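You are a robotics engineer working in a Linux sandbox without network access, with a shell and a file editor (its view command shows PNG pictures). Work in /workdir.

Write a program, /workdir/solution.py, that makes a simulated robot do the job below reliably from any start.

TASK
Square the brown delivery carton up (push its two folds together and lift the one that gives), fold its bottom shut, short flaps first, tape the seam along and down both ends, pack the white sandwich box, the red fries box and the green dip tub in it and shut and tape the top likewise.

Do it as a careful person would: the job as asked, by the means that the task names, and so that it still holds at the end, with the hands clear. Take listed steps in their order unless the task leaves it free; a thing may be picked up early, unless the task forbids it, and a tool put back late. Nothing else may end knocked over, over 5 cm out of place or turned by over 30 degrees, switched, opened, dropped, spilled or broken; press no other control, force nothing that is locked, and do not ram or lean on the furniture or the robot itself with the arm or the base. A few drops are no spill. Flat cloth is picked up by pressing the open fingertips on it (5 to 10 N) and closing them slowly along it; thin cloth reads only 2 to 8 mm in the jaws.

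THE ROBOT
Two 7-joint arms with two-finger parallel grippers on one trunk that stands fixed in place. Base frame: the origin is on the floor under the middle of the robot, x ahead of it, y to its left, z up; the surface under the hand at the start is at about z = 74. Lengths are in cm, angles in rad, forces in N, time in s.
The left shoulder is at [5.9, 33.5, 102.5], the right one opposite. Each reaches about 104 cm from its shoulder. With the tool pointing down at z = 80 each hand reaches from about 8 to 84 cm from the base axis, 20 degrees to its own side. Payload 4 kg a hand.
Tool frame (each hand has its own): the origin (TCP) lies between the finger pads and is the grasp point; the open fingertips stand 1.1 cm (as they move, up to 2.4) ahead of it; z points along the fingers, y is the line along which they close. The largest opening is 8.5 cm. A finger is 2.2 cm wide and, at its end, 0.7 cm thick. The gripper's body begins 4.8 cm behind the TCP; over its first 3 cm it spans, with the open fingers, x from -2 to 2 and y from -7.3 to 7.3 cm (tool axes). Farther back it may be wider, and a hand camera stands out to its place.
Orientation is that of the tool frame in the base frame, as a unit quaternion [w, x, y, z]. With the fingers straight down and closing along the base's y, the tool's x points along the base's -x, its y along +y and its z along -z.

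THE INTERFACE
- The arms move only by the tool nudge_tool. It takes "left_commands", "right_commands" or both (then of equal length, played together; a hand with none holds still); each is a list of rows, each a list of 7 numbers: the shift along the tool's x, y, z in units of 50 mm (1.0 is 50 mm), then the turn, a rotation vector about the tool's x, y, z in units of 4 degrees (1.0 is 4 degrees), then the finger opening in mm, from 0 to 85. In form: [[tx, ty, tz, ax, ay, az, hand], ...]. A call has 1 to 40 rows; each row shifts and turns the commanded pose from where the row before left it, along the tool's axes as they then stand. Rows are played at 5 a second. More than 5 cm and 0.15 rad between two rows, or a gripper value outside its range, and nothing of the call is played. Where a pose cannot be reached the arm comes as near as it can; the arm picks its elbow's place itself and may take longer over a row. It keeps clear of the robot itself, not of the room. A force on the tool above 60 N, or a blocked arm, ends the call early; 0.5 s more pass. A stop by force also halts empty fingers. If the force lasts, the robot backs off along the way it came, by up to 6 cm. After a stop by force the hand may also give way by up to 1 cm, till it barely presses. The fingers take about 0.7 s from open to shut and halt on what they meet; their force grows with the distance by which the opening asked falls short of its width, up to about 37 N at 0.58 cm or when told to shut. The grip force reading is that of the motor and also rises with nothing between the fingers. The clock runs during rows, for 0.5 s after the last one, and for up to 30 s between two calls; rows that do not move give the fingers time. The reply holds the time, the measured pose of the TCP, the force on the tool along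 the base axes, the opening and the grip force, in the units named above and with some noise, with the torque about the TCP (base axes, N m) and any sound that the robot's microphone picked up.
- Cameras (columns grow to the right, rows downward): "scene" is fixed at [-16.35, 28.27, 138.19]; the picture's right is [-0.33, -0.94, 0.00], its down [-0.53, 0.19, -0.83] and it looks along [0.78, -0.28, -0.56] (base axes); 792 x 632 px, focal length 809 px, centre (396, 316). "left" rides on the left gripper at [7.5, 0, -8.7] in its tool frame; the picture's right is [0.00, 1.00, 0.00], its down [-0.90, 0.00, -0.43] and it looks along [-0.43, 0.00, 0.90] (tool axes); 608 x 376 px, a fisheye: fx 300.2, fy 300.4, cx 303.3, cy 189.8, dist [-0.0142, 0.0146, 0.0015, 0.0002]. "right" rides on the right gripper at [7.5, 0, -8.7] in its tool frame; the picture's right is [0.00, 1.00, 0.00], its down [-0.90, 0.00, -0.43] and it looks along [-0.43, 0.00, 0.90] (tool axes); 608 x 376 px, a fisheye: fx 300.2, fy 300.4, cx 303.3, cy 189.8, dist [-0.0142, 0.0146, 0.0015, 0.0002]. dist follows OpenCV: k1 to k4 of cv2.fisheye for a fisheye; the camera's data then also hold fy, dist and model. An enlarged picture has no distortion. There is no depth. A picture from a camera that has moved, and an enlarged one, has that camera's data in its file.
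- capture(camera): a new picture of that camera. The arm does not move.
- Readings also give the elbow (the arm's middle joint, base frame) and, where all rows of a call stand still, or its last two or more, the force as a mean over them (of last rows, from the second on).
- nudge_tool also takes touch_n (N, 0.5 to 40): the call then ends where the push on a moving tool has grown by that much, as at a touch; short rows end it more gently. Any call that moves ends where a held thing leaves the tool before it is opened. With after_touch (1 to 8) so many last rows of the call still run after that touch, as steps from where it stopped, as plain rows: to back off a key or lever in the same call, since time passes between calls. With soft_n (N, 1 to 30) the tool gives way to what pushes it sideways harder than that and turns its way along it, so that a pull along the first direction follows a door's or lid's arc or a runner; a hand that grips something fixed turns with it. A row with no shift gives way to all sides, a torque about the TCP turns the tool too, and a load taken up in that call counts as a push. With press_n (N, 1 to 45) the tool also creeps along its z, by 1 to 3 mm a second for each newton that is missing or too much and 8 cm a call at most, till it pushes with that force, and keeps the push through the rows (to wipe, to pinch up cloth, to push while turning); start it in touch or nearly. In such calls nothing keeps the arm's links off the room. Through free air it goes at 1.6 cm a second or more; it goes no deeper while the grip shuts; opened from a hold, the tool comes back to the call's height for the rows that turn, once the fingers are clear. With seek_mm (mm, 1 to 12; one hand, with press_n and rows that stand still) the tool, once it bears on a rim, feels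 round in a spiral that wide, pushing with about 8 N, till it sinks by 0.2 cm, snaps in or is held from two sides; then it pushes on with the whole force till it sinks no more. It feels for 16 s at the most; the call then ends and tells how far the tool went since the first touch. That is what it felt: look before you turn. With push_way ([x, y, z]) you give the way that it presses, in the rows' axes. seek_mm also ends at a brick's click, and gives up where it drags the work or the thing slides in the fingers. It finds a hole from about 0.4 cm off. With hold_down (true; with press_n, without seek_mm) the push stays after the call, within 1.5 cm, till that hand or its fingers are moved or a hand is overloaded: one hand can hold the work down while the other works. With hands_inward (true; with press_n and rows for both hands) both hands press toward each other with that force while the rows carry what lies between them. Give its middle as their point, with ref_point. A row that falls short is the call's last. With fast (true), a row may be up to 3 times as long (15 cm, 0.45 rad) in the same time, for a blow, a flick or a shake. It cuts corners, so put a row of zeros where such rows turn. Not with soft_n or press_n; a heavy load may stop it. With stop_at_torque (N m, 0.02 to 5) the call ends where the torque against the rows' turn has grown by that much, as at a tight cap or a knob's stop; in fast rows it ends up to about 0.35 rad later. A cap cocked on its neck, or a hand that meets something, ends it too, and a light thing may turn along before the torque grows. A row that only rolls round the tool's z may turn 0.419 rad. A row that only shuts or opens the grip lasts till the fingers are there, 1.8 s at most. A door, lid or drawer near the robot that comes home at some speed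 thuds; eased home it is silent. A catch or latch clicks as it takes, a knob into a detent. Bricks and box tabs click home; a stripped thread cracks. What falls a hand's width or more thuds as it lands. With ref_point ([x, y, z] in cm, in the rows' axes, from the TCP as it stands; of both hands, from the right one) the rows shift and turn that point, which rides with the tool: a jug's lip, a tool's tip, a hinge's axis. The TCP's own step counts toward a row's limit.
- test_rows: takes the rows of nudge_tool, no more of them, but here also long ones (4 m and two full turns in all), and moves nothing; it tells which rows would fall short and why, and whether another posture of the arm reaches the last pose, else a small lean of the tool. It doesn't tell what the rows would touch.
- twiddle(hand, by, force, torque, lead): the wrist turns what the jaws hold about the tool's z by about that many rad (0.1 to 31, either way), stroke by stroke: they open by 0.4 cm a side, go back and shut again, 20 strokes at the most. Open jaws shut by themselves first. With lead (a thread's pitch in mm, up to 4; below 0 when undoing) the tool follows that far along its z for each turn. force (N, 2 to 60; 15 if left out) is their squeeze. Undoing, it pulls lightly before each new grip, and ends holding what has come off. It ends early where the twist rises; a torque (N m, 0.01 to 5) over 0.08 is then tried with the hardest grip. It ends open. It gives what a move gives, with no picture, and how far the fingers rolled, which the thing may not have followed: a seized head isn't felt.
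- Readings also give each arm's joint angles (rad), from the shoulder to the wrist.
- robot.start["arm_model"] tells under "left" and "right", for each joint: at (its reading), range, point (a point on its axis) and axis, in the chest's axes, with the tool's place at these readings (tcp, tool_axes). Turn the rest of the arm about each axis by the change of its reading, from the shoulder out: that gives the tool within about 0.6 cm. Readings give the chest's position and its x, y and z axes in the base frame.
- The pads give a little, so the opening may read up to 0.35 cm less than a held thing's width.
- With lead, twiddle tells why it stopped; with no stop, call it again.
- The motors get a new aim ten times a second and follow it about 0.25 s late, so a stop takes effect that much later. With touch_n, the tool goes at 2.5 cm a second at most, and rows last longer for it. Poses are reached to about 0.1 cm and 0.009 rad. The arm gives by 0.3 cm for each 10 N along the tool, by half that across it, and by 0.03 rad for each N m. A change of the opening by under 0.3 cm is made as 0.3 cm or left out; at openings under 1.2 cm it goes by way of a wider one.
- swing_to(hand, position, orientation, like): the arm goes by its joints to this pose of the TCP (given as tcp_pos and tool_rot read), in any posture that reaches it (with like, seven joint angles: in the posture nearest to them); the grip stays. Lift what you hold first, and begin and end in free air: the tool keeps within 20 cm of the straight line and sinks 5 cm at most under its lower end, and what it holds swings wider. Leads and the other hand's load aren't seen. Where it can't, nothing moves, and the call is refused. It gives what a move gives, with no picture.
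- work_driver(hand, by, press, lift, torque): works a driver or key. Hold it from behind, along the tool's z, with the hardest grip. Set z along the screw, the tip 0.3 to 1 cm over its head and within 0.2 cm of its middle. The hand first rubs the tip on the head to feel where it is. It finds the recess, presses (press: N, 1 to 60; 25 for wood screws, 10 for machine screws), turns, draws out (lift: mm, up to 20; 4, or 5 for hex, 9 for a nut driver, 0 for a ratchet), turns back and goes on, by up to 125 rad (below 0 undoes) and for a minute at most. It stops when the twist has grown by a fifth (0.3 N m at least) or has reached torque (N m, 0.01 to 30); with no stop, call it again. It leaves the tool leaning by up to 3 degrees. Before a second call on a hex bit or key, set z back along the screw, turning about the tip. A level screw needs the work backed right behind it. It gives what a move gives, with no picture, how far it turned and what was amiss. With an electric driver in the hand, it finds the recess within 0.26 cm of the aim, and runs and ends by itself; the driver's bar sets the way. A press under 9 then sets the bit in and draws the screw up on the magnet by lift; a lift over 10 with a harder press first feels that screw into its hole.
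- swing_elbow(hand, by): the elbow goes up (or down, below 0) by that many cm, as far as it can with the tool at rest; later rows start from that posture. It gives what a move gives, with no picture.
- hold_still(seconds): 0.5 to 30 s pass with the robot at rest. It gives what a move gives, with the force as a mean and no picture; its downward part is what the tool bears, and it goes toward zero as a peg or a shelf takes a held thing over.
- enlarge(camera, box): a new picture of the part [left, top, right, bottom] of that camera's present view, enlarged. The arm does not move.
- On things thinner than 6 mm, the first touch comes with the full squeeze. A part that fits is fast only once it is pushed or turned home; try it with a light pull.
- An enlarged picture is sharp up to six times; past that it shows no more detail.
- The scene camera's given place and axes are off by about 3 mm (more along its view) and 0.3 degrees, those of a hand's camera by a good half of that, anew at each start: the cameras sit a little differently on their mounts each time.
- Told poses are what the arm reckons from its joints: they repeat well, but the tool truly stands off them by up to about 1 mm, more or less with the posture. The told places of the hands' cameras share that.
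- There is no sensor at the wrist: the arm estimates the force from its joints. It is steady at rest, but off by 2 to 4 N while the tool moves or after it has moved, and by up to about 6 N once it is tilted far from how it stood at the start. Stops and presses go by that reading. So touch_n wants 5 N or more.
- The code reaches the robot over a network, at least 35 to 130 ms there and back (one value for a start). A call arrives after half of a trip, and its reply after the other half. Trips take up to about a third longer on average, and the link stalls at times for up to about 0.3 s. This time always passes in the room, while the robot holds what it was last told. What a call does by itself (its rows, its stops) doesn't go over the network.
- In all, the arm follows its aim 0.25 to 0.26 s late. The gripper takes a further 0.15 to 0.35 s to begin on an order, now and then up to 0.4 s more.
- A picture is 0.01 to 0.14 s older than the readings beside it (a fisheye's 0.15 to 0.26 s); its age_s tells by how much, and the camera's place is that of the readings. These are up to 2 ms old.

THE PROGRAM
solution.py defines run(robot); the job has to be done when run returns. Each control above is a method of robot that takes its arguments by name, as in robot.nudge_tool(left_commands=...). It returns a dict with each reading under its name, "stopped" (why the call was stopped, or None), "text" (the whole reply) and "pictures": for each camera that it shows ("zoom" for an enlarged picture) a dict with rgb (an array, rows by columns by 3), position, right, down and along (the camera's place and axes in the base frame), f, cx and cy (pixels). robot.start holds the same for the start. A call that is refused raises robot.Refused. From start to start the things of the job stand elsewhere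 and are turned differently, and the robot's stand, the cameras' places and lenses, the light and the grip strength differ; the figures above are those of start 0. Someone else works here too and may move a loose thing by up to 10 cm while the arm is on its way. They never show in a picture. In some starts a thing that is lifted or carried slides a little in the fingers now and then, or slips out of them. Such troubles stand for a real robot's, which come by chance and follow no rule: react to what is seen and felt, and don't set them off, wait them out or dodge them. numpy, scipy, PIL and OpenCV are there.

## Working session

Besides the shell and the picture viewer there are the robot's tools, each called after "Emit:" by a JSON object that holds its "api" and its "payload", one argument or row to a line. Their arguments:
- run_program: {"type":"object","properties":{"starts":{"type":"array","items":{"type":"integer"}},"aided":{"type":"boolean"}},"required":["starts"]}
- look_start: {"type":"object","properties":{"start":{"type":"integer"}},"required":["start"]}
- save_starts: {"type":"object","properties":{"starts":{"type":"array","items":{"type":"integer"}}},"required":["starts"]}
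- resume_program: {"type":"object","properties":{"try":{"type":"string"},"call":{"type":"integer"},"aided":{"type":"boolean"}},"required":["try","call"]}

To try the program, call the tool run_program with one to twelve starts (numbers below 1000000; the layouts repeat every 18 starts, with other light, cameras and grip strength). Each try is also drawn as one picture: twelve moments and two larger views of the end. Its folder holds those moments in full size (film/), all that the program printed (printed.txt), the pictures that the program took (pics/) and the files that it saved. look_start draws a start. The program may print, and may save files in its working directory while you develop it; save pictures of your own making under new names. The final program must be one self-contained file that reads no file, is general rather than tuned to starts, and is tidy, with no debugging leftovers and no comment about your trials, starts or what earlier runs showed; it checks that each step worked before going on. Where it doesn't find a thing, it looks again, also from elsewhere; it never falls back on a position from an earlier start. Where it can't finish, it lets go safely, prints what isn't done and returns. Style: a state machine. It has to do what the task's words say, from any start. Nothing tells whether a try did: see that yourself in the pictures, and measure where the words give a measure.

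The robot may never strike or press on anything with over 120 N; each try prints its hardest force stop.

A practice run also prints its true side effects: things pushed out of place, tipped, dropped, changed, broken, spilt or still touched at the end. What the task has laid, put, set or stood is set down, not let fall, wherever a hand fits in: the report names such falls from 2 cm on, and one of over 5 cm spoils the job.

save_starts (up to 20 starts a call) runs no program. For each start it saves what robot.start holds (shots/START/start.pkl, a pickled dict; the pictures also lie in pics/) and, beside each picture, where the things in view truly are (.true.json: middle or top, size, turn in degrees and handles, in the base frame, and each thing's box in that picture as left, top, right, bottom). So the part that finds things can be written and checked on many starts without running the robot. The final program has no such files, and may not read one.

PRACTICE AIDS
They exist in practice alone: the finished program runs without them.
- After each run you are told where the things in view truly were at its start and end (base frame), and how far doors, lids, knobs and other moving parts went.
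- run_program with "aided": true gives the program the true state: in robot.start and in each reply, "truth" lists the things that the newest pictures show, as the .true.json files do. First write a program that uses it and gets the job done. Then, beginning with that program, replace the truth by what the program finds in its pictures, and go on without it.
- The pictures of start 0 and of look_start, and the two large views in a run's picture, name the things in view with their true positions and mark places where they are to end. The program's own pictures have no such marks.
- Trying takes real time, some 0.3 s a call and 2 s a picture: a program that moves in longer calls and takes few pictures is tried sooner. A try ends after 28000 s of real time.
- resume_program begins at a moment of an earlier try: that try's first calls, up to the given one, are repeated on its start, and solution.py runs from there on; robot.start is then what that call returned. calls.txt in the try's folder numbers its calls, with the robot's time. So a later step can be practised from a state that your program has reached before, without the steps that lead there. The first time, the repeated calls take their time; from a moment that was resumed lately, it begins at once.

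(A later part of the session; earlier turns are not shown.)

```bash
cd /workdir && cat src/40_poses*
```

```text
# ---------------------------------------------------------------- tool poses, in the carton's axes

def fingertips(axes, point, corner):
    """Shut fingers with one corner or edge of their end at the point."""
    return Pose(point - axes @ vec(1.1 * corner[0], 0.7 * corner[1], 2.3), axes, 0)


def pushing(axes, point, push):
    """Shut fingers with the part of their end that leads a push at the point."""
    return fingertips(axes, point, np.clip(8 * push @ axes, -1, 1))


def at_fold(side, x, z, lean, tilt=25):
    """A fingertip's corner against the left (-1) or right (1) end of the carton as it is squared."""
    return fingertips(rot(X, tilt) @ rot(Y, side * lean) @ aimed(-Z, Y), vec(x, 0, z), (-1, -side))


def fold_posture(flat):
    """Lean and tilt with which the right hand reaches the flat's right fold."""
    postures = [(10, 25), (10, 35), (10, 45), (6, 45), (2, 45), (-3, 45), (-3, 52)]
    return next((p for p in postures if stretch('right', flat @ at_fold(1, 31, 4, *p)) < REACH - 1), postures[-1])


def at_left_wall(angle):
    """A fingertip low on the left wall of the lying carton, whose walls stand at the angle."""
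    c, s = cos_sin(angle)
    return at_fold(-1, -12 + 4 * c - 0.4 * s, 0.4 + 4 * s + 0.4 * c, np.interp(angle, [90, 135], [45, 70]))


def at_right_wall(angle, tilt):
    c, s = cos_sin(angle)
    return at_fold(1, 12 + 15.2 * c + 0.4 * s, 0.4 + 15.2 * s - 0.4 * c, 16, tilt)


def least_tilt(box, pose, reach=REACH - 3):
    """The least tilt toward the robot with which the right arm reaches a pose."""
    return next((tilt for tilt in range(25, 60, 5) if stretch('right', box @ pose(tilt)) < reach), 60)


def turner(middle, roll, gap):
    """Both left fingertips on the left wall, the hand rolled toward the robot about the carton's length."""
    c, s = cos_sin(55)
    inward = rot(X, roll) @ -Z
    axes = aimed(c * X + s * inward, -X)
    return Pose(middle - (HALF_LENGTH + gap) * X - axes @ vec(-1.1, 0, 1.87), axes, 60)


def pivot(middle, tilt, gap):
    """One right fingertip's corner on the right wall, for the carton to turn about."""
    axes = rot(X, tilt) @ rot(Y, 28) @ aimed(-Z, X) @ rot(Z, 12)
    return pushing(axes, middle + (HALF_LENGTH + gap) * X, -X)


def at_short_flap(side, deck, angle):
    """Shut fingers behind a short flap that is folded in by the angle."""
    c, s = cos_sin(angle)
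    along, push = vec(-side * s, 0, c), vec(-side * c, 0, -s)
    lean, tilt = np.interp(angle, [0, 60, 130], [12, 18, 12]), np.interp(angle, [0, 90], [28, 17])
    axes = rot(X, tilt) @ rot(Y, side * lean) @ aimed(-Z, X)
    return pushing(axes, vec(side * 12.15, 1.2, deck - 0.6) + 6.3 * along - 0.2 * push, push)


def on_short_flaps(deck, height):
    """Open fingers with a tip over each short flap, beside the far wall."""
    axes = rot(X, 12) @ aimed(-Z, Y)
    return Pose(vec(0, 5.7, deck + height) - 1.1 * axes[:, 2], axes, 85)


def at_long_flap(side, deck, angle, grip, back=0.0):
    """Fingers astride the left end of the near (-1) or far (1) long flap, folded in by the angle."""
    c, s = cos_sin(angle)
    along = vec(0, -side * s, c)
    place = vec(-11.8 - back, side * 8.7, deck - 0.2) + 6.6 * along
    return Pose(place, aimed(X - 0.27 * along, along), grip)


def on_long_flaps(deck, height, grip=80):
    """Open fingers with a tip over each long flap."""
    axes = rot(Y, -40) @ aimed(-Z, X)
    return Pose(vec(-5.5, 0, deck + height) - axes @ vec(-1.1, 0, 1.3), axes, grip)


def beside_seam(deck, height):
    """Shut fingers on the far flap, out of the tape gun's way."""
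    axes = rot(Z, -32) @ rot(Y, -47) @ aimed(-Z, X)
    return pushing(axes, vec(-6.5, 6.2, deck + height), -Z)


def watching(hand, deck):
    """A camera on the carton from beyond the hand's end of it."""
    if hand == 'left':
        return Pose(vec(-23, -2, deck + 7), aimed(vec(1, 0.1, -0.4), Z), 85)
    return Pose(vec(18, -5, deck + 12), rot(X, 25) @ rot(Y, 20) @ aimed(-Z, X), 85)


def overlooking(hand, point):
    """In the base's axes: a camera high over the point."""
    return within_reach(hand, Pose(vec(point[0] - 6, point[1], TABLE + 36), rot(Y, -30) @ aimed(-Z, X), 85))


def parked(hand):
    """In the base's axes: a hand out of the other's way."""
    return Pose(vec(42, -48 * SIDE[hand], TABLE + 36), rot(Y, -15) @ aimed(-Z, X))


def taping(x, z, lean):
    """The gun over the seam with its roller at the place, the handle leaning leftward by the angle."""
    axes = rot(Y, -lean) @ np.column_stack([-Z, X, -Y])
    return Pose(vec(x, 0, z) - axes @ ROLLER, axes)


def gun_grip(skew=0.0):
    """The tool on the handle, in the gun's axes."""
    return Pose(GUN_GRIP, rot(Z, skew) @ aimed(X - Z, -X))


def upending(lying, upright, room):
    """The tool's way from the lying gun to the upright one: a low half roll, made where there is room for it."""
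    balls = placed(thing_balls(GUN), gun_grip().inverse())

    def low(pose):
        height = (pose @ gun_grip().inverse()).point([ROLLER, 0 * X])[:, 2].min() - TABLE
        return within_reach('right', pose.moved((7 - height) * Z), LADEN)

    def way(detour):
        half = Pose((lying.p + upright.p) / 2 + detour, upright.R @ rot(Z, 90))
        return [low(a.toward(b, share)) for a, b in ((lying, half), (half, upright)) for share in (0.25, 0.5, 0.75, 1)][:-1]

    def cost(detour):
        swept = np.vstack([placed(balls, pose) for pose in way(detour)])
        return np.sum(excess(2.5 + swept[:, 3] - room(swept[:, :3])) ** 2) + 0.1 * detour @ detour

    return [lying, *way(min((vec(x, y, 0) for x, y in product(range(-12, 13, 3), repeat=2)), key=cost)), upright]


def gun_skew(gun):
    """The least skew of the fingers on the handle with which the right arm reaches it."""
    return min(range(-39, 40, 3), key=lambda skew: abs(skew) + 20 * excess(stretch('right', gun @ gun_grip(skew)) - REACH - 1))


def gun_rest(home):
    """The place nearest to the gun's own at which the right arm can lay it down."""
    def cost(place):
        distance, angle = place.gap(home)
        return distance ** 2 + (angle / 6) ** 2 + 30 * excess(stretch('right', place @ gun_grip()) - REACH - 0.5)

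    middle = vec(-3.65, -0.9, 0)
    return min((home @ Pose(middle + vec(x, y, 0) - rot(Z, turn) @ middle, rot(Z, turn))
                for x, y, turn in product(range(-4, 5), range(-4, 5), range(-24, 25, 3)) if x * x + y * y <= 16), key=cost)


def food_grip(name, pitch, roll=0.0, skew=0.0):
    """The tool on a piece of food, in its axes: origin under its middle, x along its length."""
    along = 0.0 if name == TUB else min(0.18 * pitch - 2.2, 0.0)
    axes = rot(Z, skew) @ rot(X, roll) @ rot(Y, -pitch) @ aimed(-Z, X)
    return Pose(vec(along, 0, SIZE[name][2] - 0.8), axes)


def key_poses(turns):
    """The poses that stretch the arms most while the carton stands with one of its ends up."""
    deck, middle = MIDDLE[turns] + 5.3, vec(0, 0, MIDDLE[turns])
    poses = [('left', turner(middle, -30, 3)), ('left', at_short_flap(-1, deck, 130)),
             ('left', at_long_flap(1, deck, 0, 0)), ('left', at_long_flap(-1, deck, 0, 0, 7)),
             ('left', on_long_flaps(deck, 8)), ('left', beside_seam(deck, 3)),
             ('right', pivot(middle, 35, 3)), ('right', at_short_flap(1, deck, -20)),
             ('right', on_short_flaps(deck, 8))]
    poses += [('right', taping(x, deck + z, lean) @ gun_grip()) for x, z, lean in ((16, -2, -32), (-14, -6, 58))]
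    if turns == UPRIGHT:
        poses.append(('right', Pose(vec(4, -1, deck + 10), rot(X, 8) @ aimed(-Z, Y))))
    return poses


class Bench:
    """The free part of the table, and the choice of places on it."""

    SPOTS = [vec(-23.5, y, 0) for y in (-3, 1, 5, 9)]   # beside the carton, for handing food on

    def __init__(self, flat, edge, gun, food):
        self.flat, self.edge, self.gun = flat, edge, gun
        points = np.array([place.p for place in food.values()])
        row = np.linalg.svd(points[:, :2] - points[:, :2].mean(0))[2][0]
        self.board = Pose.on_table(*points[:, :2].mean(0), heading(row))

    def room(self, points):
        """Clearance from the table's edge, from the board, from the leaflet and from the hand on the gun."""
        return np.minimum.reduce([self.edge.local(points)[..., 1], self.off_board(points), 18.5 - self.flat.local(points)[..., 1],
                                  outside(self.gun.local(points) - GUN_GRIP, 25, 14)])

    def off_board(self, points):
        return outside(self.board.local(points), 14.3, 9.3)

    def leaflet(self, points):
        """Distance of points from the space behind the flat, where the leaflet leans."""
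        x, y, z = self.flat.local(points).T
        return np.maximum.reduce([0.55 * z - 0.83 * (y - 18.5), z - 27, np.abs(x - 9) - 24])

    def squaring_shift(self, flat):
        """How far the flat has to go to the right for the left hand to keep off the board."""
        hand = np.array([vec(x, y, 0) for x in range(-26, -11, 2) for y in (-9, -4, 2)])
        for shift in range(0, 10):
            if self.off_board(flat.point(hand + shift * X)).min() > 0:
                return shift
        return 10

    def work_place(self, turns, food, with_spot=False):
        """Where the carton stands best for both arms."""
        x, y, yaw = (a.ravel() for a in np.meshgrid(np.arange(40., 80), np.arange(-40., 15), np.arange(-110., -20, 3)))
        c, s = cos_sin(yaw)

        def at(p):
            return np.stack([x + c * p[0] - s * p[1], y + s * p[0] + c * p[1], np.full_like(x, TABLE + p[2])], -1)

        def tightest(middle, half_x, half_y):
            ring = [middle + vec(i * half_x, j * half_y, 0) for i, j in product((-1, 0, 1), repeat=2) if i or j]
            return np.min([self.room(at(point)) for point in ring], 0)

        cost = 0.002 * (yaw + 65) ** 2 + 3 * excess(3.5 - tightest(0 * X, HALF_LENGTH, HALF_WIDTH)) ** 2
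        for hand, pose in key_poses(turns):
            own, other = (np.linalg.norm(at(pose.wrist) - SHOULDER[h], axis=1)
                          for h in (HANDS if hand == 'left' else HANDS[::-1]))
            cost += 0.1 * excess(own - 62) ** 2 + 2 * excess(own - 68) ** 2
            cost += 0.3 * excess(34 - own) ** 2 + 0.3 * excess(28 - other) ** 2
        deck = MIDDLE[turns] + 5.3
        left, right = (at(pose.wrist) - SHOULDER['left'] for pose in (beside_seam(deck, 0), taping(-14, deck - 5, 58) @ gun_grip()))
        cost += 0.15 * excess(12 - np.cross(right, left)[:, 2] / np.hypot(*left.T[:2])) ** 2
        for place in food.values():
            dx, dy = place.p[0] - x, place.p[1] - y
            distance = outside(np.stack([c * dx + s * dy, c * dy - s * dx], -1), HALF_LENGTH, HALF_WIDTH)
            cost += excess(14 - distance) ** 2
        if with_spot:
            cost += 2 * excess(2.5 - np.max([tightest(spot, 2.8, 6.8) for spot in self.SPOTS], 0)) ** 2
        best = cost.argmin()
        return Pose.on_table(x[best], y[best], yaw[best])

    def spot(self, box):
        """The freest place beside the carton for a piece of food, its length across the carton."""
        ring = np.array([vec(2.8 * i, 6.8 * j, 0) for i, j in product((-1, 0, 1), repeat=2)])
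        best = max(self.SPOTS, key=lambda spot: min(self.room(box.point(spot + ring)).min(), 4) - 0.02 * abs(spot[1]))
        return box @ Pose(best, rot(Z, 90))


def crowded(flat, food):
    """Whether food stands where the left hand's knuckle goes as the flat is squared."""
    knuckle = flat.point(vec(-19.5, -2.5, 0))
    return any(outside(place.local(knuckle), SIZE[name][0] / 2, SIZE[name][1] / 2) < 2 for name, place in food.items())


def berths(name, held, packed):
    """In the carton's axes: where a piece of food is lowered and let go, beside the others or else on top."""
    axes = rot(Z, 0 if name == TUB else 90)
    knuckles = (Pose(0 * X, axes) @ held).point([vec(0, y, z) for y in (-7.1, 7.1) for z in (-4, -9)])[:, 0]

    def berth(x, y=0.0):
        return Pose(vec(np.clip(x, -11.5 - knuckles.min(), 11.5 - knuckles.max()), y, FLOOR), axes)

    for lowered, final in STOWAGE[name]:
        under = [place for other, place in packed.items()
                 if abs(place.p[0] - berth(lowered).p[0]) < np.abs(place.R[0]) @ SIZE[other] / 2 + 3.0]
        if not under:
            return berth(lowered), berth(final)
    return [berth(under[0].p[0], np.clip(under[0].p[1], -1, 1))] * 2


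def awkwardness(hand, tool, box):
    """What a tool pose costs in reach, in roll of the wrist and in nearness to the carton."""
    body = np.array([vec(9.8, 0, -8.4), vec(-5.4, 0, -10), vec(0, 7.4, -5), vec(0, -7.4, -5), vec(-4.5, 0, -18)])
    reach = stretch(hand, tool.moved(2 * Z))
    spin = abs(wrap(tool.yaw - heading(tool.wrist - SHOULDER[hand])))
    crowding = excess(2.5 - outside(box.local(tool.point(body)), HALF_LENGTH, HALF_WIDTH).min())
    beyond = excess(reach - REACH) + excess(FOLDED - reach) + excess(spin - 145)
    return 0.03 * spin + 8 * crowding + excess(reach - 66) ** 2 / 2 + excess(36 - reach) + (1000 + beyond) * (beyond > 0)


def choose_grip(hand, name, place, box, for_packing):
    """The most upright grip within reach, as the food's place (turned to suit) and the tool on it; or None."""
    if name == TUB:
        turns, pitches, rolls, skews = range(0, 360, 15), [36] if for_packing else [15, 25, 36, 45], [0], [0]
    elif for_packing:
        turns, pitches, rolls, skews = (0, 180), (5, 0, 10, 15), (0, -4, 4, -8, 8), [0]
    else:
        turns, pitches, rolls, skews = (0, 180), range(0, 41, 5), range(-28, 29, 4), (0, -12, 12)
    options = []
    for turn, pitch, roll, skew in product(turns, pitches, rolls, skews):
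        turned, grip = place @ Pose(0 * X, rot(Z, turn)), food_grip(name, pitch, roll, skew)
        cost = 0.3 * abs(pitch - 5) + abs(roll) + 0.6 * abs(skew) + awkwardness(hand, turned @ grip, box)
        options.append((cost, turned, grip))
    cost, *choice = min(options, key=lambda option: option[0])
    return choice if cost < 1000 else None
```

```bash
cd /workdir && sed -n 1,300p src/50_job.py
```

```text
# --------------------------------------------------------------------------------------------- job

class Roller:
    """The tape gun's roller on one face of the carton. A spot is its x, the gun's lean and its height over the top."""

    def __init__(self, job, spot, push):
        self.job, self.spot, self.push = job, spot, push
        self.unloaded = job.arms.force('right')
        self.land()

    def load(self):
        return (self.unloaded - self.job.arms.force('right')) @ self.job.box.R @ self.push

    def overloaded(self):
        return self.load() > 14 or self.job.arms.width('right') > HANDLE + 0.12

    def land(self):
        """Go on toward the card till tape is heard to come off, or the roller bears on it."""
        for _ in range(14):
            self.job.lead(step=0.5, hold=2, right=self.job.roller(self.spot))
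            if self.load() > 8 or self.overloaded():
                return
            self.spot = self.spot + 0.25 * self.push
            if 'rip' in self.job.arms.heard:
                return
        raise Trouble('the roller does not meet the carton')

    def roll(self, *strokes):
        """Roll on by strokes, pressing just so hard that tape comes off in each."""
        for stroke in strokes:
            self.job.lead(step=0.6, hold=2, right=self.job.roller(self.spot, self.spot + stroke))
            self.spot = self.spot + stroke
            if self.overloaded():
                self.spot = self.spot - 0.2 * self.push
            elif 'rip' not in self.job.arms.heard:
                self.spot = self.spot + 0.25 * self.push
                self.land()

    def lift(self, *offsets, to):
        """Leave the face and go round the corner."""
        self.job.lead(step=0.7, turn=5, hold=2, right=self.job.roller(*(self.spot + offset for offset in offsets), to))


class Job:
    """The state machine. Each state does one step, checks it and returns the next state."""

    ATTEMPTS = 4
    COURSE = [(23, -10, -TAIL), (13, -32, -TAIL), (11, 8, 1), (-12, 28, 1), (-13, 58, -TAIL)]     # of the roller, in short

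    def __init__(self, robot):
        self.robot = robot
        self.arms = Arms(robot, self.clearance)
        self.eyes = Eyes(robot, self.arms)
        self.box, self.shape = None, Shape(LYING, shear=FLAT)
        self.bench = self.work = self.gun = self.gun_home = None
        self.food, self.packed = {}, {}     # places outside the carton and in it
        self.rolled, self.taped = False, set()
        self.setbacks = Counter()

    def run(self, state):
        while state:
            try:
                state = state()
            except (Trouble, self.robot.Refused) as trouble:
                print(f'{state.__name__}: {trouble}')
                state = self.recover(state, trouble)

    def recover(self, state, trouble):
        """Get clear of everything; then try the step again, or give up."""
        step = state.__name__, self.shape.turns, len(self.food)
        self.setbacks[step] += 1
        if isinstance(trouble, Slip) and trouble.thing == GUN:
            self.gun = Pose.on_table(*trouble.place.p[:2], self.gun.yaw, GUN_HEIGHT)
        elif isinstance(trouble, Slip):
            self.food[trouble.thing] = Pose.on_table(*trouble.place.p[:2], trouble.place.yaw)
        try:
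            self.back_off()
        except (Trouble, self.robot.Refused) as trouble:
            print(f'back_off: {trouble}')
        if state == self.give_up:
            return None
        if self.setbacks[step] >= self.ATTEMPTS:
            return self.give_up
        if state in (self.fetch_gun, self.retrieve_gun, self.tape, self.return_gun):
            return self.return_gun if self.arms.carrying['right'] else self.fetch_gun
        if state == self.inspect:
            return self.inspect if self.rolled else self.fetch_gun
        return self.locate_food if isinstance(trouble, Slip) else state

    # ------------------------------------------------------------------------------------- helpers

    @property
    def deck(self):
        return MIDDLE[self.shape.turns] + 5.3

    def room(self, points):
        """How far points are from the carton and from the leaflet."""
        corners = np.vstack(carton_model(self.shape)['brown'])
        beyond = np.abs(self.box.local(points) - (corners.max(0) + corners.min(0)) / 2) - np.ptp(corners, axis=0) / 2
        carton = np.linalg.norm(excess(beyond), axis=1) + np.minimum(beyond.max(1), 0)
        return np.minimum(carton, self.bench.leaflet(points))

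    def clearance(self, points):
        """The same, and from what lies low on the table or hangs high over it."""
        height = points[:, 2] - TABLE
        return np.minimum.reduce([self.room(points) if self.bench else height - 27, height - 5, 78 - height])

    def lead(self, **order):
        """Arms.move with the ways given in the carton's axes."""
        for hand in set(HANDS) & set(order):
            order[hand] = [self.box @ pose for pose in listed(order[hand])]
        return self.arms.move(**order)

    def rise(self, *hands, height):
        """Lift hands that are lower to that height over the table."""
        aims = {hand: self.arms.aim[hand] for hand in hands if self.arms.aim[hand].p[2] < TABLE + height}
        if aims:
            self.arms.move(**{hand: [within_reach(hand, aim.moved(share * (TABLE + height - aim.p[2]) * Z), REACH - 1)
                                     for share in (0.5, 1)] for hand, aim in aims.items()})

    def back_off(self):
        arms = self.arms
        arms.settle(*HANDS)
        if self.gun_upright():
            self.rise('right', height=self.deck + 23)
            self.lead(right=self.roller((20, 0, 5)))
        for hand in HANDS:
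            if not arms.carrying[hand]:
                arms.set_fingers(hand, min(85, 10 * arms.width(hand) + 10))
                arms.shift(step=1, **{hand: -2.5 * arms.aim[hand].R[:, 2] + Z})
        self.rise(*(hand for hand in HANDS if arms.carrying[hand] != GUN), height=self.deck + 14)

    def close_in(self, name, place, find, ways, near=2.0):
        """Go to the start of the ways that suit a thing's place and look, till it is seen in that place."""
        for attempt in range(6):
            hovering = {hand: [within_reach(hand, way[0], REACH), *way[1:]] for hand, way in ways(place).items()}
            self.arms.travel(**hovering)
            seen = find(place)
            if seen and place.gap(seen)[0] < near and place.gap(seen)[1] < 4 * near:
                return seen
            place = seen or self.look_around(name, place, find, list(hovering))
            if name == CARTON:
                self.box = place
        raise Trouble(f'the {name} does not stay in one place')

    def look_around(self, name, place, find, hands):
        """Look for a thing again from higher up and from other sides."""
        for offset in (vec(-8, 0, 0), vec(-4, 9, 0), vec(-4, -9, 0)):
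            self.arms.travel(**{hand: overlooking(hand, place.p + offset - 16 * SIDE[hand] * (len(hands) - 1) * Y) for hand in hands})
            seen = find(place)
            if seen:
                return seen
        raise Trouble(f'the {name} is not to be seen')

    def find_carton(self, near=2.0, **ways):
        """Go to the start of ways given in the carton's axes and see where it stands."""
        self.box = self.close_in(CARTON, self.box, lambda guess: self.eyes.carton(guess, self.shape),
                                 lambda box: {hand: [box @ pose for pose in listed(way)] for hand, way in ways.items()}, near)

    def watch(self):
        """Turn both hands' cameras on the carton."""
        self.arms.travel(**{hand: within_reach(hand, self.box @ watching(hand, self.deck)) for hand in HANDS})

    def looks_like(self, *shapes):
        """Take on the likeliest of the shapes and tell if it is the first."""
        self.shape, self.box = self.eyes.likeliest(self.box, shapes)
        return self.shape == shapes[0]

    # ------------------------------------------------------------------------- finding and squaring

    def survey(self):
        found = self.eyes.survey()
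        for places in ([(55, 22), (72, -40)], [(62, 10), (60, -52)], [(45, 34), (62, -18)], None):
            missing = [name for name in (CARTON, GUN, *SIZE) if name not in found]
            if not missing:
                break
            if places is None:
                raise Trouble('not found: ' + ', '.join(missing))
            self.arms.travel(**{hand: overlooking(hand, place) for hand, place in zip(HANDS, places)})
            found = {**found, **self.eyes.survey()}
        self.box, self.gun = found.pop(CARTON), found.pop(GUN)
        self.food = {name: found[name] for name in SIZE}
        self.bench = Bench(self.box, self.eyes.table_edge(self.box), self.gun, self.food)
        return self.square

    def make_room(self):
        """Slide the flat to the right, for the left hand to fit in between it and the food."""
        tip = at_fold(-1, -10, 2.5, 12)
        self.find_carton(left=[tip.moved(8 * Z), tip])
        before = self.box
        self.lead(step=1.5, left=tip)
        self.lead(step=0.2, touch=7, left=tip.moved(-2.4 * Z))
        self.arms.shift(step=0.5, left=3.5 * before.R[:, 0])
        self.find_carton(near=5, left=tip.moved(vec(2, 0, 8)))
        if before.local(self.box.p)[0] < 1:
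            raise Trouble('the flat does not slide')
        return self.square

    def square(self):
        """Push the folds together, lift the right one, and work the creases till the walls stay square."""
        arms = self.arms
        self.looks_like(*(Shape(LYING, shear) for shear in (FLAT, 15, 30, 45, 60, 75, 90)))
        start = self.shape.shear
        if crowded(self.box, self.food):
            return self.make_room

        def plan(flat):
            shift = self.bench.squaring_shift(flat) * excess(1 - start / 60)
            return shift, *fold_posture(flat), least_tilt(flat, lambda tilt: at_right_wall(80, tilt).moved(vec(shift + 1, 0, 2)), REACH)

        def folds(angle, gap=0.0):
            c, s = cos_sin(angle)
            slid = shift * np.clip((angle - 25) / 65, 0, 1)
            push = np.interp(angle, [FLAT, 15, 30, 50, 90], [0.6, 1.2, 0.9, 0.3, 0])
            return (at_fold(-1, slid - 11.8 - gap, np.interp(angle, [FLAT, 40, 90], [0.42, 0.45, 0.9]),
                            np.interp(angle, [FLAT, 15, 40, 90], [12, 14, 16, 32])),
                    at_fold(1, slid + 12 + 17 * c - push + 1.3 * gap, 0.32 + 17 * s,
                            np.interp(angle, [15, 90], [lean, 16]), np.interp(angle, [30, 90], [tilt, wall_tilt])))

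        shift, lean, tilt, wall_tilt = plan(self.box)
        left, right = folds(start, 1.5)
        self.find_carton(left=[left.moved(10 * Z), left, at_left_wall(135).moved(shift * X)],
                         right=[right.moved(10 * Z), right, folds(90)[1]])
        shift, lean, tilt, wall_tilt = plan(self.box)
        left, right = folds(start, 1.5)
        self.lead(step=2, hold=1, left=[left.moved(2.5 * Z), left], right=[right.moved(2.5 * Z), right])
        left, right = folds(start)
        self.lead(step=0.3, left=left, right=right)
        for angles in ((15, 20), (25, 30), (35, 40), (45, 50), range(55, 91, 5)):
            way = [folds(angle) for angle in angles if angle > start]
            if way:
                self.lead(step=0.7, left=[pair[0] for pair in way], right=[pair[1] for pair in way])
                if arms.squeeze(self.box) > 32:
                    raise Trouble('the folds do not give')
        self.box, self.shape = self.box.moved(shift * self.box.R[:, 0]), Shape(LYING)
        self.lead(step=0.6, right=[at_right_wall(90, wall_tilt).moved(vec(1, 0, z)) for z in (1.5, 0)])
        angles = range(90, 136, 5)
        self.lead(step=0.8, left=[at_left_wall(a) for a in angles], right=[at_right_wall(a, wall_tilt) for a in angles])
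        arms.wait(10)
        self.lead(step=1, right=[at_right_wall(angle, wall_tilt) for angle in range(130, 79, -10)])
        self.lead(step=1.5, right=[at_right_wall(80, wall_tilt).moved(vec(1, 0, z)) for z in (0, 3)])
        self.watch()
        if not self.looks_like(*(Shape(LYING, shear) for shear in (90, 60, 30, FLAT))):
            raise Trouble('the carton does not stay square')
        self.work = self.bench.work_place(BOTTOM_UP, self.food)
        return self.turn

    # ------------------------------------------------------------------------------------- turning

    def turn(self):
        """Give the carton a quarter turn away from the robot, on its way to the work place."""
        before = self.shape
        self.carry(self.box.toward(self.work, 0.5) if before.turns == BOTTOM_UP else self.work, 90)
        if not self.looks_like(Shape(before.turns + 1), before):
            raise Trouble('the carton has not turned')
        return {BOTTOM_UP: self.fold_short, ON_ITS_SIDE: self.turn, UPRIGHT: self.pack}[self.shape.turns]

    def carry(self, goal, angle):
        """Take the carton between both hands and set it down at the goal, turned by 0 or 90 degrees."""
        turns = self.shape.turns
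        heights = MIDDLE[turns], MIDDLE[turns + angle // 90]
        offset = {ON_ITS_SIDE: -2 * Y, UPRIGHT: 2 * Z}.get(turns, 0 * Z)

        def hands(box, *stages):
            """Both ways through stages of share of the way, lift and gap."""
            tilts = [least_tilt(place, lambda tilt: pivot((height + 4) * Z, tilt, 3)) for place, height in zip((box, goal), heights)]
            ways = {'left': [], 'right': []}
            for share, lift, gap in stages:
                c, s = cos_sin(share * angle)
                middle = (heights[0] * c + heights[1] * s + lift) * Z + rot(X, -share * angle) @ offset
                place = box.toward(goal, share)
                ways['left'].append(place @ turner(middle, 15 + angle * (0.5 - share), gap))
                ways['right'].append(place @ pivot(middle, tilts[0] + share * (tilts[1] - tilts[0]), gap))
            return ways

        def go(*stages, **order):
            self.arms.move(**hands(self.box, *stages), **order)

        aloft = [(share, 1.2 if angle else 2, -0.5) for share in np.linspace(0, 1, 13)]
        self.box = self.close_in(CARTON, self.box, lambda guess: self.eyes.carton(guess, self.shape),
                                 lambda box: hands(box, (0, 4, 5), *aloft[::3], (1, 4, 5)))
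        go((0, 0, 2), step=2)
        go((0, 0, -0.5), step=0.4, hold=3)
        if self.arms.spread(self.box) < 0.2:
            go((0, 0, 4), step=1)
            raise Trouble('the hands do not feel the carton')
        go(*aloft, step=1, turn=4)
        go((1, 0.1, -0.5), step=0.3, hold=2)
        go((1, 0.1, 1), step=0.4)
        go((1, 0.1, 4), (1, 4, 5), step=2, hold=1)
        self.box = goal

    def put_right(self):
        """Carry the carton back to the work place if it has left it. Tells whether it had."""
        distance, angle = self.box.gap(self.work)
        if distance > 4 or angle > 12:
            self.carry(self.work, 0)
            return True
        return False
```

```bash
cd /workdir && sed -n 300,600p src/50_job.py; cat dev/hook.py
```

```text
    # ------------------------------------------------------------------------------------- folding

    def fold_short(self):
        """Press both short flaps in past level, so that they stay nearly flat."""
        deck, deepest = self.deck, 130 if self.shape.turns == BOTTOM_UP else 120

        def flaps(angles, shift=0 * X):
            return {hand: [at_short_flap(SIDE[hand], deck, angle).moved(shift * vec(SIDE[hand], 1, 1)) for angle in angles]
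                    for hand in HANDS}

        hovers = flaps([-20], vec(2, 0, 5))
        self.find_carton(**{hand: hovers[hand] + way for hand, way in flaps([0, 60, deepest]).items()})
        if self.put_right():
            return self.fold_short
        self.lead(step=2, **flaps([-20]))
        self.lead(step=1, **flaps(range(-10, deepest + 1, 10)))
        self.arms.wait(10)
        self.lead(step=1.2, **flaps(range(deepest - 10, 49, -10)))
        self.lead(step=2, **{hand: way + hovers[hand] for hand, way in flaps([20], 2 * Z).items()})
        self.watch()
        if not self.looks_like(self.shape._replace(short=77), self.shape._replace(short=20)):
            raise Trouble('the short flaps do not stay down')
        return self.fold_long

    def fold_long(self):
        """Crease the next long flap over the short ones, which the right hand holds down for the first."""
        arms, deck = self.arms, self.deck
        side, name = (-1, 'near') if self.shape.near < 30 else (1, 'far')
        rest = getattr(self.shape, name)

        def flap(angles, grip=0, back=0.0):
            return [at_long_flap(side, deck, angle, grip, back) for angle in angles]

        holder = [on_short_flaps(deck, height) for height in (12, 3, -1.5)] if side < 0 else watching('right', deck)
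        self.find_carton(left=flap([rest], 40, 7) + flap([rest, 75]), right=holder)
        if self.put_right():
            return self.fold_long
        self.lead(step=2, left=flap([rest], 40, 7) + flap([rest], 40))
        arms.set_fingers('left', 0)
        if not 0.1 < arms.width('left') < 0.9:
            raise Trouble(f'the fingers missed the {name} flap')
        if side < 0:
            self.lead(step=1.5, hold=2, right=holder)
        self.lead(left=flap(range(rest + 5, 46, 5)))
        if side < 0:
            self.lead(step=2, right=[holder[0], holder[0].moved(12 * X)])
        self.lead(left=flap(range(50, 76, 5)))
        arms.wait(8)
        self.lead(left=flap(range(70, 39, -5)))
        arms.set_fingers('left', 30)
        self.lead(hold=1, left=flap([40], 40, 7))
        if not self.looks_like(self.shape._replace(**{name: 38}), self.shape._replace(**{name: 5})):
            raise Trouble(f'the {name} flap has sprung back')
        return self.fold_long if self.shape.far < 30 else self.fetch_gun

    # -------------------------------------------------------------------------------------- taping

    def fetch_gun(self):
        arms = self.arms

        def way(gun):
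            skew = gun_skew(gun)
            grip = (gun @ gun_grip(skew)).opened(55 + 0.6 * abs(skew))
            upright = [self.box @ taping(x, self.deck + z, lean) @ gun_grip() for x, lean, z in self.COURSE]
            lifted = within_reach('right', grip.moved(3 * Z), LADEN)
            return {'right': [grip.moved(height * Z) for height in (7, 4, 0)] + upending(lifted, upright[0], self.room) + upright}

        self.gun = self.close_in(GUN, self.gun, self.eyes.gun, way)
        self.gun_home = self.gun_home or self.gun
        arms.move(step=2, hold=1, right=way(self.gun)['right'][1:3])
        arms.set_fingers('right', 0)
        if abs(arms.width('right') - HANDLE) > 0.25:
            arms.set_fingers('right', 70)
            raise Trouble('the fingers missed the handle')
        arms.carrying['right'], arms.held['right'] = GUN, gun_grip()
        arms.move(step=0.7, right=[within_reach('right', arms.aim['right'].moved(lift * Z), LADEN) for lift in (1, 3)])
        return self.return_gun if self.rolled else self.tape

    def retrieve_gun(self):
        pass

    def gun_upright(self):
        return self.arms.carrying['right'] == GUN and (self.arms.aim['right'] @ self.arms.held['right'].inverse()).R[2, 2] < 0.5

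    def roller(self, *spots):
        """The tool's poses for spots of the gun's roller: its x, the gun's lean, its height over the carton's top."""
        return [taping(x, self.deck + z, lean) @ self.arms.held['right'] for x, lean, z in spots]

    def tape(self):
        """Hold the long flaps shut and roll the tape up the right end, along the seam and down the left end."""
        arms, deck = self.arms, self.deck
        arms.move(right=upending(arms.aim['right'], self.box @ self.roller(self.COURSE[0])[0], self.room))
        self.find_carton(left=[on_long_flaps(deck, 12), on_long_flaps(deck, 0), beside_seam(deck, 0)])
        self.lead(step=2, left=[on_long_flaps(deck, 12), on_long_flaps(deck, 7)])
        self.lead(step=1, left=on_long_flaps(deck, 0))
        self.lead(step=0.4, hold=3, left=on_long_flaps(deck, -2.2))

        self.lead(step=1.5, hold=2, right=self.roller((19, -32, -TAIL), (15.5, -32, -TAIL)))
        roller = Roller(self, vec(14.5, -32, -TAIL), -X)
        roller.roll(*[(0, 0, TAIL / 2 - 0.1)] * 2)
        roller.lift((1.5, 7, 0.4), (1.5, 22, 2.8), to=(11.4, 8, 2.6))
        roller = Roller(self, vec(11.4, 8, 2), -Z)
        roller.roll(*[(-2.8, 0, 0)] * 3)
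        self.lead(step=0.7, left=on_long_flaps(deck, 2, 85))
        self.lead(left=[on_long_flaps(deck, 3, 0).moved(-3 * X), beside_seam(deck, 3)])
        self.lead(step=0.5, hold=3, left=[beside_seam(deck, 0), beside_seam(deck, -1.5)])
        roller.roll(*[(-3, 4, 0)] * 5)
        roller.lift((-0.4, 2, 1.3), (-3, 12, 1.1), to=(-15.2, 58, -1))
        roller = Roller(self, vec(-14.5, 58, -1), X)
        roller.roll(*[(0, 0, 0.5 - TAIL / 2)] * 2)
        self.cut_tape(roller.spot)

        self.shape, self.rolled = Shape(self.shape.turns, short=90, near=90, far=90), True
        self.lead(step=1, left=beside_seam(deck, 4))
        self.lead(left=beside_seam(deck, 8).moved(-10 * X))
        return self.return_gun

    def cut_tape(self, spot):
        """Lean the blade onto the tape, then take the gun back over the carton."""
        for lean in (49, 45, 41, 37, 33):
            self.lead(turn=2, hold=2, right=self.roller((spot[0], lean, spot[2])))
            if self.arms.heard.endswith('snap'):
                break
        self.lead(step=0.7, right=self.roller((-16.5, lean, spot[2])))
        self.lead(right=self.roller((-17, 24, 4), (20, 0, 5)))

    def return_gun(self):
        arms = self.arms
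        self.gun = gun_rest(self.gun_home)
        if self.gun_upright():
            lifted = within_reach('right', (self.gun @ gun_grip()).moved(4 * Z), LADEN)
            arms.move(right=upending(lifted, self.box @ self.roller(self.COURSE[0])[0], self.room)[::-1])
        self.set_down('right', self.gun, 4)
        if not self.eyes.gun(self.gun):
            raise Trouble('the tape gun is not lying in its place')
        return self.inspect

    def inspect(self):
        """See that the flaps are shut and that the tape runs along the seam and down both ends."""
        self.watch()
        turns = self.shape.turns
        shut = self.looks_like(Shape(turns, short=90, near=90, far=90), Shape(turns, short=77, near=38, far=38))
        self.rolled = False
        if not shut or not self.eyes.taped(self.box, self.deck):
            raise Trouble('the tape does not cover the seam and both ends')
        self.taped.add(turns)
        if turns == UPRIGHT:
            return self.finish
        far = any(not choose_grip('right', name, place, self.box, True) for name, place in self.food.items())
        self.work = self.bench.work_place(UPRIGHT, self.food, far)
        return self.turn

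    # ------------------------------------------------------------------------------------- packing

    def pack(self):
        """Put the next piece of food in; the left hand passes on what the right cannot reach."""
        arms, name = self.arms, next(iter(self.food))
        if not arms.carrying['right']:
            self.put_right()
            if arms.carrying['left'] or not choose_grip('right', name, self.food[name], self.box, True):
                self.pass_on(name)
            self.park('left')
            self.pick('right', name)
        lowered, final = (berth @ arms.held['right'] for berth in berths(name, arms.held['right'], self.packed))
        self.find_carton(right=[lowered.moved(21 * Z), lowered])
        self.lead(step=1.5, right=[lowered.moved(21 * Z), lowered.moved(7 * Z)])
        if not self.lead(step=0.5, touch=8, right=lowered.moved(0.5 * Z)):
            self.lead(step=0.4, hold=2, right=[final.moved(0.5 * Z), final])
        place = arms.pose('right') @ arms.held['right'].inverse()
        if place.p[2] - TABLE + SIZE[name][2] > self.deck - 0.5:
            raise Trouble(f'the {name} does not go in')
        self.release('right')
        self.food[name] = Pose.on_table(*place.p[:2], place.yaw, place.p[2] - TABLE)
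        arms.move(step=2, hold=1, right=arms.aim['right'].moved((TABLE + 22 - place.p[2]) * Z))
        return self.locate_food

    def locate_food(self):
        """See whether the piece of food that was held last lies in the carton, or where else."""
        name = next(iter(self.food))
        guess, find = self.food[name], lambda place: self.eyes.food(name, place)
        hand = min(HANDS, key=lambda hand: self.arms.pose(hand).gap(guess)[0])
        seen = self.food[name] = find(guess) or self.look_around(name, guess, find, [hand])
        if outside(self.box.local(seen.p), HALF_LENGTH, HALF_WIDTH) < -1.5:
            self.packed[name] = self.box.inverse() @ self.food.pop(name)
        elif self.bench.off_board(seen.p) < 0:
            self.food[name] = Pose.on_table(*seen.p[:2], seen.yaw, BOARD)
        return self.pack if self.food else self.fold_short

    def park(self, hand):
        self.arms.travel(**{hand: parked(hand)})

    def pass_on(self, name):
        arms = self.arms
        if not arms.carrying['left']:
            arms.travel(right=within_reach('right', self.box @ watching('right', self.deck)))
            self.pick('left', name, 8)
        spot = self.bench.spot(self.box)
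        turns = range(0, 360, 15) if name == TUB else (0, 180)
        spot = min((spot @ Pose(0 * X, rot(Z, turn)) for turn in turns),
                   key=lambda place: awkwardness('left', place @ arms.held['left'], self.box))
        self.set_down('left', spot)
        self.food[name] = spot

    def pick(self, hand, name, lift=22):
        arms = self.arms

        def grip(place):
            choice = choose_grip(hand, name, place, self.box, hand == 'right')
            if not choice:
                self.food[name] = place
                raise Trouble(f'the {hand} hand does not reach the {name}')
            return choice

        def way(place):
            turned, held = grip(place)
            return {hand: [(turned @ held).moved(height * Z).opened(78) for height in (8, 0)]}

        self.food[name] = self.close_in(name, self.food[name], lambda guess: self.eyes.food(name, guess), way)
        self.food[name], held = grip(self.food[name])
        tool = self.food[name] @ held
        arms.travel(**{hand: [tool.moved(5 * Z), tool]})
        arms.move(step=1.5, hold=1, **{hand: tool})
        if not arms.grasp(hand, SIZE[name][1] / abs(held.R[1, 1]), 5):
            arms.set_fingers(hand, 78)
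            raise Trouble(f'the fingers missed the {name}')
        arms.carrying[hand], arms.held[hand] = name, held
        arms.shift(step=0.7, **{hand: 2 * Z})
        self.rise(hand, height=tool.p[2] - TABLE + lift)

    def set_down(self, hand, place, height=7):
        """Put what a hand carries at the place and lift the hand off it."""
        arms = self.arms
        tool, reach = place @ arms.held[hand], LADEN if arms.carrying[hand] == GUN else REACH
        arms.travel(**{hand: [within_reach(hand, tool.moved(height * Z), reach), tool]})
        arms.move(step=1.2, **{hand: [within_reach(hand, tool.moved(2.5 * Z), reach), tool.moved(0.8 * Z)]})
        arms.move(step=0.3, hold=2, **{hand: tool})
        self.release(hand)
        arms.move(step=1.5, hold=1, **{hand: [tool.moved(3 * Z), within_reach(hand, tool.moved(7 * Z), REACH)]})

    def release(self, hand):
        self.arms.carrying[hand] = None
        self.arms.set_fingers(hand, max(50, 10 * self.arms.width(hand) + 8))

    # -------------------------------------------------------------------------------------- ending

    def finish(self):
        self.arms.travel(**{hand: parked(hand) for hand in HANDS})
        print('The carton is packed and taped.')

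    def give_up(self):
        """Set down what the hands hold and tell what is left to do."""
        steps = {'squaring the carton': self.work, 'taping its bottom': BOTTOM_UP in self.taped,
                 'packing it': self.bench and not self.food, 'taping its top': UPRIGHT in self.taped}
        print('Not done: ' + (', '.join(step for step, done in steps.items() if not done) or 'tidying up'))
        for hand, thing in self.arms.carrying.items():
            if thing:
                self.set_down(hand, gun_rest(self.gun_home) if thing == GUN else self.food[thing])


def run(robot):
    job = Job(robot)
    job.run(job.survey)

# ======================================================================================== dev hook
import json, pickle, sys, time, traceback
np.set_printoptions(precision=2, suppress=True, linewidth=200)
LOGF = open('log.txt', 'w')
def log(*a):
    print(*a, file=LOGF); LOGF.flush()
_print = print
def f3(v, n=1): return '(' + ' '.join(f'{x:.{n}f}' for x in v) + ')'
TN = {SANDWICH: 'white sandwich box', FRIES: 'red fries box', TUB: 'green dip tub', GUN: 'red tape gun'}

class Tap:
    """wraps the robot: logs each call, keeps the truth"""
    def __init__(s, robot):
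        s.r = robot; s.start = robot.start; s.Refused = robot.Refused; s.truth = {}; s.n = 0; s.job = None; s.fresh = set(); s.inhand = {}
        s.take(robot.start); s.last = robot.start
    def take(s, r):
        if 'left_tcp_pos' in r: s.fresh = set()
        for t in r.get('truth', []) or []:
            k = t['name'].replace('brown delivery carton', 'C'); s.truth[k] = t; s.fresh.add(k)
        if 'left_tcp_pos' in r: s.last = r
    def where(s):
        f = sys._getframe(2); out = []
        while f:
            if isinstance(f.f_locals.get('self'), (Job, Roller)) and f.f_code.co_name not in ('lead', 'go', 'run', '<lambda>', 'state', '__init__'):
                out.append(f'{f.f_code.co_name}:{f.f_lineno - JOB0}')
            f = f.f_back
        return '<'.join(out[:2])
    def brief(s):
        o = ''
        for k, t in s.truth.items():
            if 'now' in t and abs(t['now']) > 1.5 and 'back wall' not in k and 'right wall' not in k:
                if 'bottom' in k and s.job and s.job.shape.turns > 1 and abs(t['now'] - 90) < 2: continue
                o += f" {''.join(w[0] if w != 'back' else 'K' for w in k.split()[1:])}={t['now']:.0f}"
        tb = true_box(s)
        if tb and s.job and s.job.box:
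            o += f" d{f3(s.job.box.local(tb.p)[:2])} {wrap(tb.yaw - s.job.box.yaw):.0f} t{s.truth['C'].get('tilt')}"
        if s.job:
            for h, thing in s.job.arms.carrying.items():
                if thing and TN[thing] in s.fresh:
                    w, x, y, z = s.last[h + '_tool_rot']; P = Pose(np.array(s.last[h + '_tcp_pos']), Rotation.from_quat([x, y, z, w]).as_matrix())
                    o += f" in{f3(P.local(np.array(s.truth[TN[thing]]['centre'])))}"
        return o
    def slide(s):
        for h, thing in s.job.arms.carrying.items() if s.job else ():
            if not thing: s.inhand.pop(h, None)
            elif TN[thing] in s.fresh:
                w, x, y, z = s.last[h + '_tool_rot']; P = Pose(np.array(s.last[h + '_tcp_pos']), Rotation.from_quat([x, y, z, w]).as_matrix())
                now = P.local(np.array(s.truth[TN[thing]]['centre'])); was = s.inhand.get(h)
                if was is None or np.linalg.norm(now - was) > .4:
                    s.inhand[h] = now
                    if was is not None: log(f'   SLIDE {thing} {f3(was)} -> {f3(now)}')
                    if STUB: record(s.job.eyes, 'hand', {h: s.capture(camera=h)['pictures'][h]}, name=thing, inhand=now)
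    def __getattr__(s, name):
        def call(**kw):
            s.n += 1
            try: r = getattr(s.r, name)(**kw)
            except s.Refused as e:
                log(f'[{s.n}] {s.where()} REFUSED {name} {e}'); s.n -= 1; raise
            s.take(r)
            if name in ('capture', 'enlarge', 'test_rows'): return r
            o = f"[{s.n}] {r['time_s']:.0f}s {s.where()}" + ('' if name == 'nudge_tool' else ' ' + name)
            B = s.job.box if s.job and s.job.box else Pose(vec(0, 0, 0), np.eye(3))
            for h in HANDS:
                if h + '_commands' in kw or kw.get('hand') == h:
                    p = np.array(r[h + '_tcp_pos']); aim = s.job.arms.aim[h]
                    o += f" |{h[0]} p{f3(B.local(p))} e{f3((p - aim.p) @ B.R)} F{f3(np.array(r[h + '_ft_force']) @ B.R, 0)}"
                    if s.job.arms.carrying[h] == GUN and s.where().split(':')[0] in ('land', 'roll', 'lift', 'cut_tape', 'tape', ''):
                        w, x, y, z = r[h + '_tool_rot']; G = Pose(p, Rotation.from_quat([x, y, z, w]).as_matrix()) @ s.job.arms.held[h].inverse()
                        o += f" ROL{f3(B.local(G.point(ROLLER)) - s.job.deck * Z, 2)} M{f3(np.array(r[h + '_moment']) @ B.R, 2)}"
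                    if r[h + '_width'] > .05: o += f" w{r[h + '_width']:.2f}/{r[h + '_finger_force']:.0f}"
                    o += ' q' + f3(r[h + '_joint angles'])
                    if kw.get('like'): o += ' like' + f3(np.array(r[h + '_joint angles']) - kw['like'])
            if r.get('stopped'): o += ' STOP ' + str(r['stopped'])[:150]
            extra = [l[:150] for l in r['text'].split('\n') if not l.startswith(('time_s', 'left_', 'right_', 'chest', 'left joints', 'right joints', 'stop'))]
            b = s.brief()
            log(o + (' ' + str(extra) if extra else '') + (' =>' + b if b != getattr(s, 'lastb', None) else '')); s.lastb = b
            s.slide()
            return r
        return call

def true_box(tap):
    t = tap.truth
    if 'C' not in t: return None
    c = t['C']
    if 'C left wall' in t and 'C right wall' in t and t['C left wall']['now'] > 70 and c['tilt'] > 20:
        l, r = np.array(t['C left wall']['centre']), np.array(t['C right wall']['centre'])
        yaw = heading(r - l); 
        if c['tilt'] > 80 and c['tilt'] < 100 and abs(wrap(c['yaw'] - yaw, 180)) < 8: yaw += wrap(c['yaw'] - yaw, 180)
        return Pose.on_table(*((l + r) / 2)[:2], yaw)
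    return Pose.on_table(*c['centre'][:2], c['yaw'])
def true_shape(tap):
    t = tap.truth; c = t['C']
    lw = t['C left wall']['now'] if 'C left wall' in t else 2
    z = c['centre'][2] - TABLE
    turns = LYING if z < 2.5 else UPRIGHT if z < 8 else BOTTOM_UP if z < 15.5 else ON_ITS_SIDE
    end = 'bottom' if turns == BOTTOM_UP else 'top'
    g = lambda n: t.get(f'C {n} {end} flap', {}).get('now', 0)
    near, far = ('front', 'back') if turns == BOTTOM_UP else ('back', 'front')
    return Shape(turns, lw, min(g('left'), g('right')), g(near), g(far))
def true_thing(tap, name):
    t = tap.truth.get(TN[name])
    if not t: return None
    if name == GUN:
        return Pose.on_table(*t['centre'][:2], t['yaw'], GUN_HEIGHT) @ Pose(vec(3.65, .9, 0), np.eye(3))
    return Pose.on_table(*t['centre'][:2], t['yaw'], t['foot_top_z'][0] - TABLE)

RECORDS = []
def record(eyes, kind, pics, **kw):
    tap = eyes.robot; out = {}
    for cam, p in pics.items():
        out[cam] = {k: v for k, v in p.items() if k != 'rgb'}
        out[cam]['png'] = cv2.imencode('.png', np.ascontiguousarray(p['rgb']), [cv2.IMWRITE_PNG_COMPRESSION, 1])[1]
    plain = lambda v: ('Pose', v.p, v.R) if isinstance(v, Pose) else ('Shape', *v) if isinstance(v, Shape) else [plain(x) for x in v] if isinstance(v, (list, tuple)) else v
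    rec = dict(kind=kind, n=tap.n, where=tap.where(), pics=out, truth=dict(tap.truth), fresh=set(tap.fresh), carrying=dict(eyes.arms.carrying), held=plain([eyes.arms.held[h] for h in HANDS]),
               reading={k: v for k, v in tap.last.items() if k not in ('pictures', 'truth')}, **{k: plain(v) for k, v in kw.items()})
    pickle.dump(rec, open(f'look_{tap.n:04d}_{kind}.pkl', 'wb'))

RealEyes = Eyes
_best_fit = best_fit; AG = []
def best_fit(*a):
    r = _best_fit(*a); AG.append(agreement(a[0], a[1], r)); return r
class CamTap:
    def __init__(s, tap): s.tap = tap; s.pics = {}
    def capture(s, camera):
        r = s.tap.capture(camera=camera); s.pics[camera] = r['pictures'][camera]; return r
    def __getattr__(s, n): return getattr(s.tap, n)
class TruthEyes(RealEyes):
    """real vision, checked against the truth; with STUB the truth is used"""
    def __init__(s, robot, arms):
        RealEyes.__init__(s, CamTap(robot), arms)
    def both(s, kind, real, truth, period=360, **kw):
        AG.clear(); t0 = time.process_time()
        try: seen = real()
        except Exception:
            if not STUB: raise
            log(traceback.format_exc()); seen = None
        record(s, kind, {c: s.robot.pics[c] for c in s.views}, **kw)
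        t = truth() if s.robot.truth else None
        o = f'   see {kind} {kw.get("name", "")}'
        if isinstance(seen, Pose): o += f' {f3(seen.p[:2])} {seen.yaw:.0f}' + (f' err{f3(t.local(seen.p)[:2])} {wrap(seen.yaw - t.yaw, period):.1f}' if t else '')
        else: o += f' {tuple(seen) if isinstance(seen, Shape) else seen}' + (' WRONG ' + str(t) if t and seen != t else '')
        log(o, f3(AG[-1], 2) if AG else '', f'{time.process_time() - t0:.1f}s')
        return t if STUB and t else seen
    def survey(s):
        out = RealEyes.survey(s); record(s, 'survey', s.robot.pics)
        log('   survey', {k: (f3(v.p[:2]), round(v.yaw)) for k, v in out.items()})
        if STUB:
            out.update({n: true_thing(s.robot, n) for n in SIZE}); out[CARTON] = true_box(s.robot)
            out.setdefault(GUN, Pose.on_table(95, -25, 45, 3))
        return out
    def carton(s, guess, shape):
        return s.both('carton', lambda: RealEyes.carton(s, guess, shape), lambda: true_box(s.robot), guess=guess, shape=shape)
    def likeliest(s, box, shapes):
        def truth():
            t = true_shape(s.robot)
            return min(shapes, key=lambda x: 1000 * abs(x.turns - t.turns) + sum(abs(a - b) for a, b in zip(x[1:], t[1:])))
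        got = []
        def real():
            got.extend(RealEyes.likeliest(s, box, shapes)); return got[0]
        shape = s.both('likeliest', real, truth, guess=box, shapes=list(shapes))
        return shape, true_box(s.robot) if STUB else got[1]
    def taped(s, box, deck):
        return s.both('taped', lambda: RealEyes.taped(s, box, deck), lambda: True, guess=box, deck=deck)
    def gun(s, guess):
        return s.both('gun', lambda: RealEyes.gun(s, guess), lambda: true_thing(s.robot, GUN) if TN[GUN] in s.robot.fresh else None, guess=guess)
    def food(s, name, guess):
        def truth():
            g = true_thing(s.robot, name)
            return g._replace(R=guess.R) if name == TUB else g @ Pose(0 * X, rot(Z, 180)) if abs(wrap(g.yaw - guess.yaw)) > 90 else g
        r = s.both('food', lambda: RealEyes.food(s, name, guess), truth, 180, guess=guess, name=name)
        for n in SIZE if s.robot.truth and 'locate' in s.robot.where() else ():
            t = s.robot.truth.get(TN[n]); b = true_box(s.robot)
            if t and TN[n] in s.robot.fresh: log('   inside', n, f3(b.local(np.array(t['centre']))), f"{wrap(t['yaw'] - b.yaw, 180):.0f}", t['tilt'])
        return r

def enc(v):
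    if isinstance(v, Pose): return {'~P': [v.p.tolist(), v.R.tolist(), None if v.grip is None else float(v.grip)]}
    if isinstance(v, Shape): return {'~S': [float(x) if isinstance(x, float) else int(x) for x in v]}
    if isinstance(v, Bench): return {'~B': enc(vars(v))}
    if isinstance(v, set): return {'~s': list(v)}
    if isinstance(v, dict): return {k: enc(x) for k, x in v.items()}
    if isinstance(v, np.generic): return v.item()
    return v
def dec(v):
    if not isinstance(v, dict): return v
    if '~P' in v: return Pose(np.array(v['~P'][0]), np.array(v['~P'][1]), v['~P'][2])
    if '~S' in v: return Shape(*v['~S'])
    if '~s' in v: return set(v['~s'])
    if '~B' in v:
        b = Bench.__new__(Bench); vars(b).update(dec(v['~B'])); return b
    return {k: dec(x) for k, x in v.items()}
STATES = {}
def logged(job, tap, name):
    real = getattr(Job, name)
    def state(self):
        if sys._getframe(1).f_code.co_name == 'run':
            STATES[tap.n] = dict(state=name, job=enc({k: v for k, v in vars(job).items() if k not in ('robot', 'arms', 'eyes', 'setbacks')}),
                                 arms=enc({k: getattr(job.arms, k) for k in ('aim', 'carrying', 'held')}), truth=tap.truth.copy())
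            json.dump(STATES, open('states.json', 'w')); log(f'>> {name} at call {tap.n}')
            if name in STOP_AT: return None
        return real(self)
    state.__name__ = name
    setattr(Job, name, state)
def resume(job, tap, robot):
    st = RESUME[min(RESUME, key=lambda t: abs(t - robot.start['time_s']))]
    tap.truth = {**st['truth'], **tap.truth}
    vars(job).update(dec(st['job'])); vars(job.arms).update(dec(st['arms']))
    if not hasattr(job.bench, 'gun'): job.bench.gun = job.gun_home or job.gun
    if 'experiment' in globals(): return experiment(job, tap)
    job.run(getattr(job, st['state']))

JOB0 = Roller.__init__.__code__.co_firstlineno - 6
def run(robot):
    global print, Eyes
    tap = Tap(robot)
    def print(*a, **k):
        _print(*a, **k)
        if not k: log('!!', *a)
    Eyes = TruthEyes
    if 'arm_model' not in robot.start: tap.start = {**tap.hold_still(seconds=0.5), 'arm_model': ARM_MODEL}
    job = Job(tap); tap.job = job
    try:
        for name in ('square', 'turn', 'fold_short', 'fold_long', 'fetch_gun', 'tape', 'return_gun', 'inspect', 'pack', 'finish', 'make_room', 'retrieve_gun', 'locate_food'): logged(job, tap, name)
        if RESUME: resume(job, tap, robot)
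        else: job.run(job.survey)
    except Exception:
        log(traceback.format_exc()); raise
```

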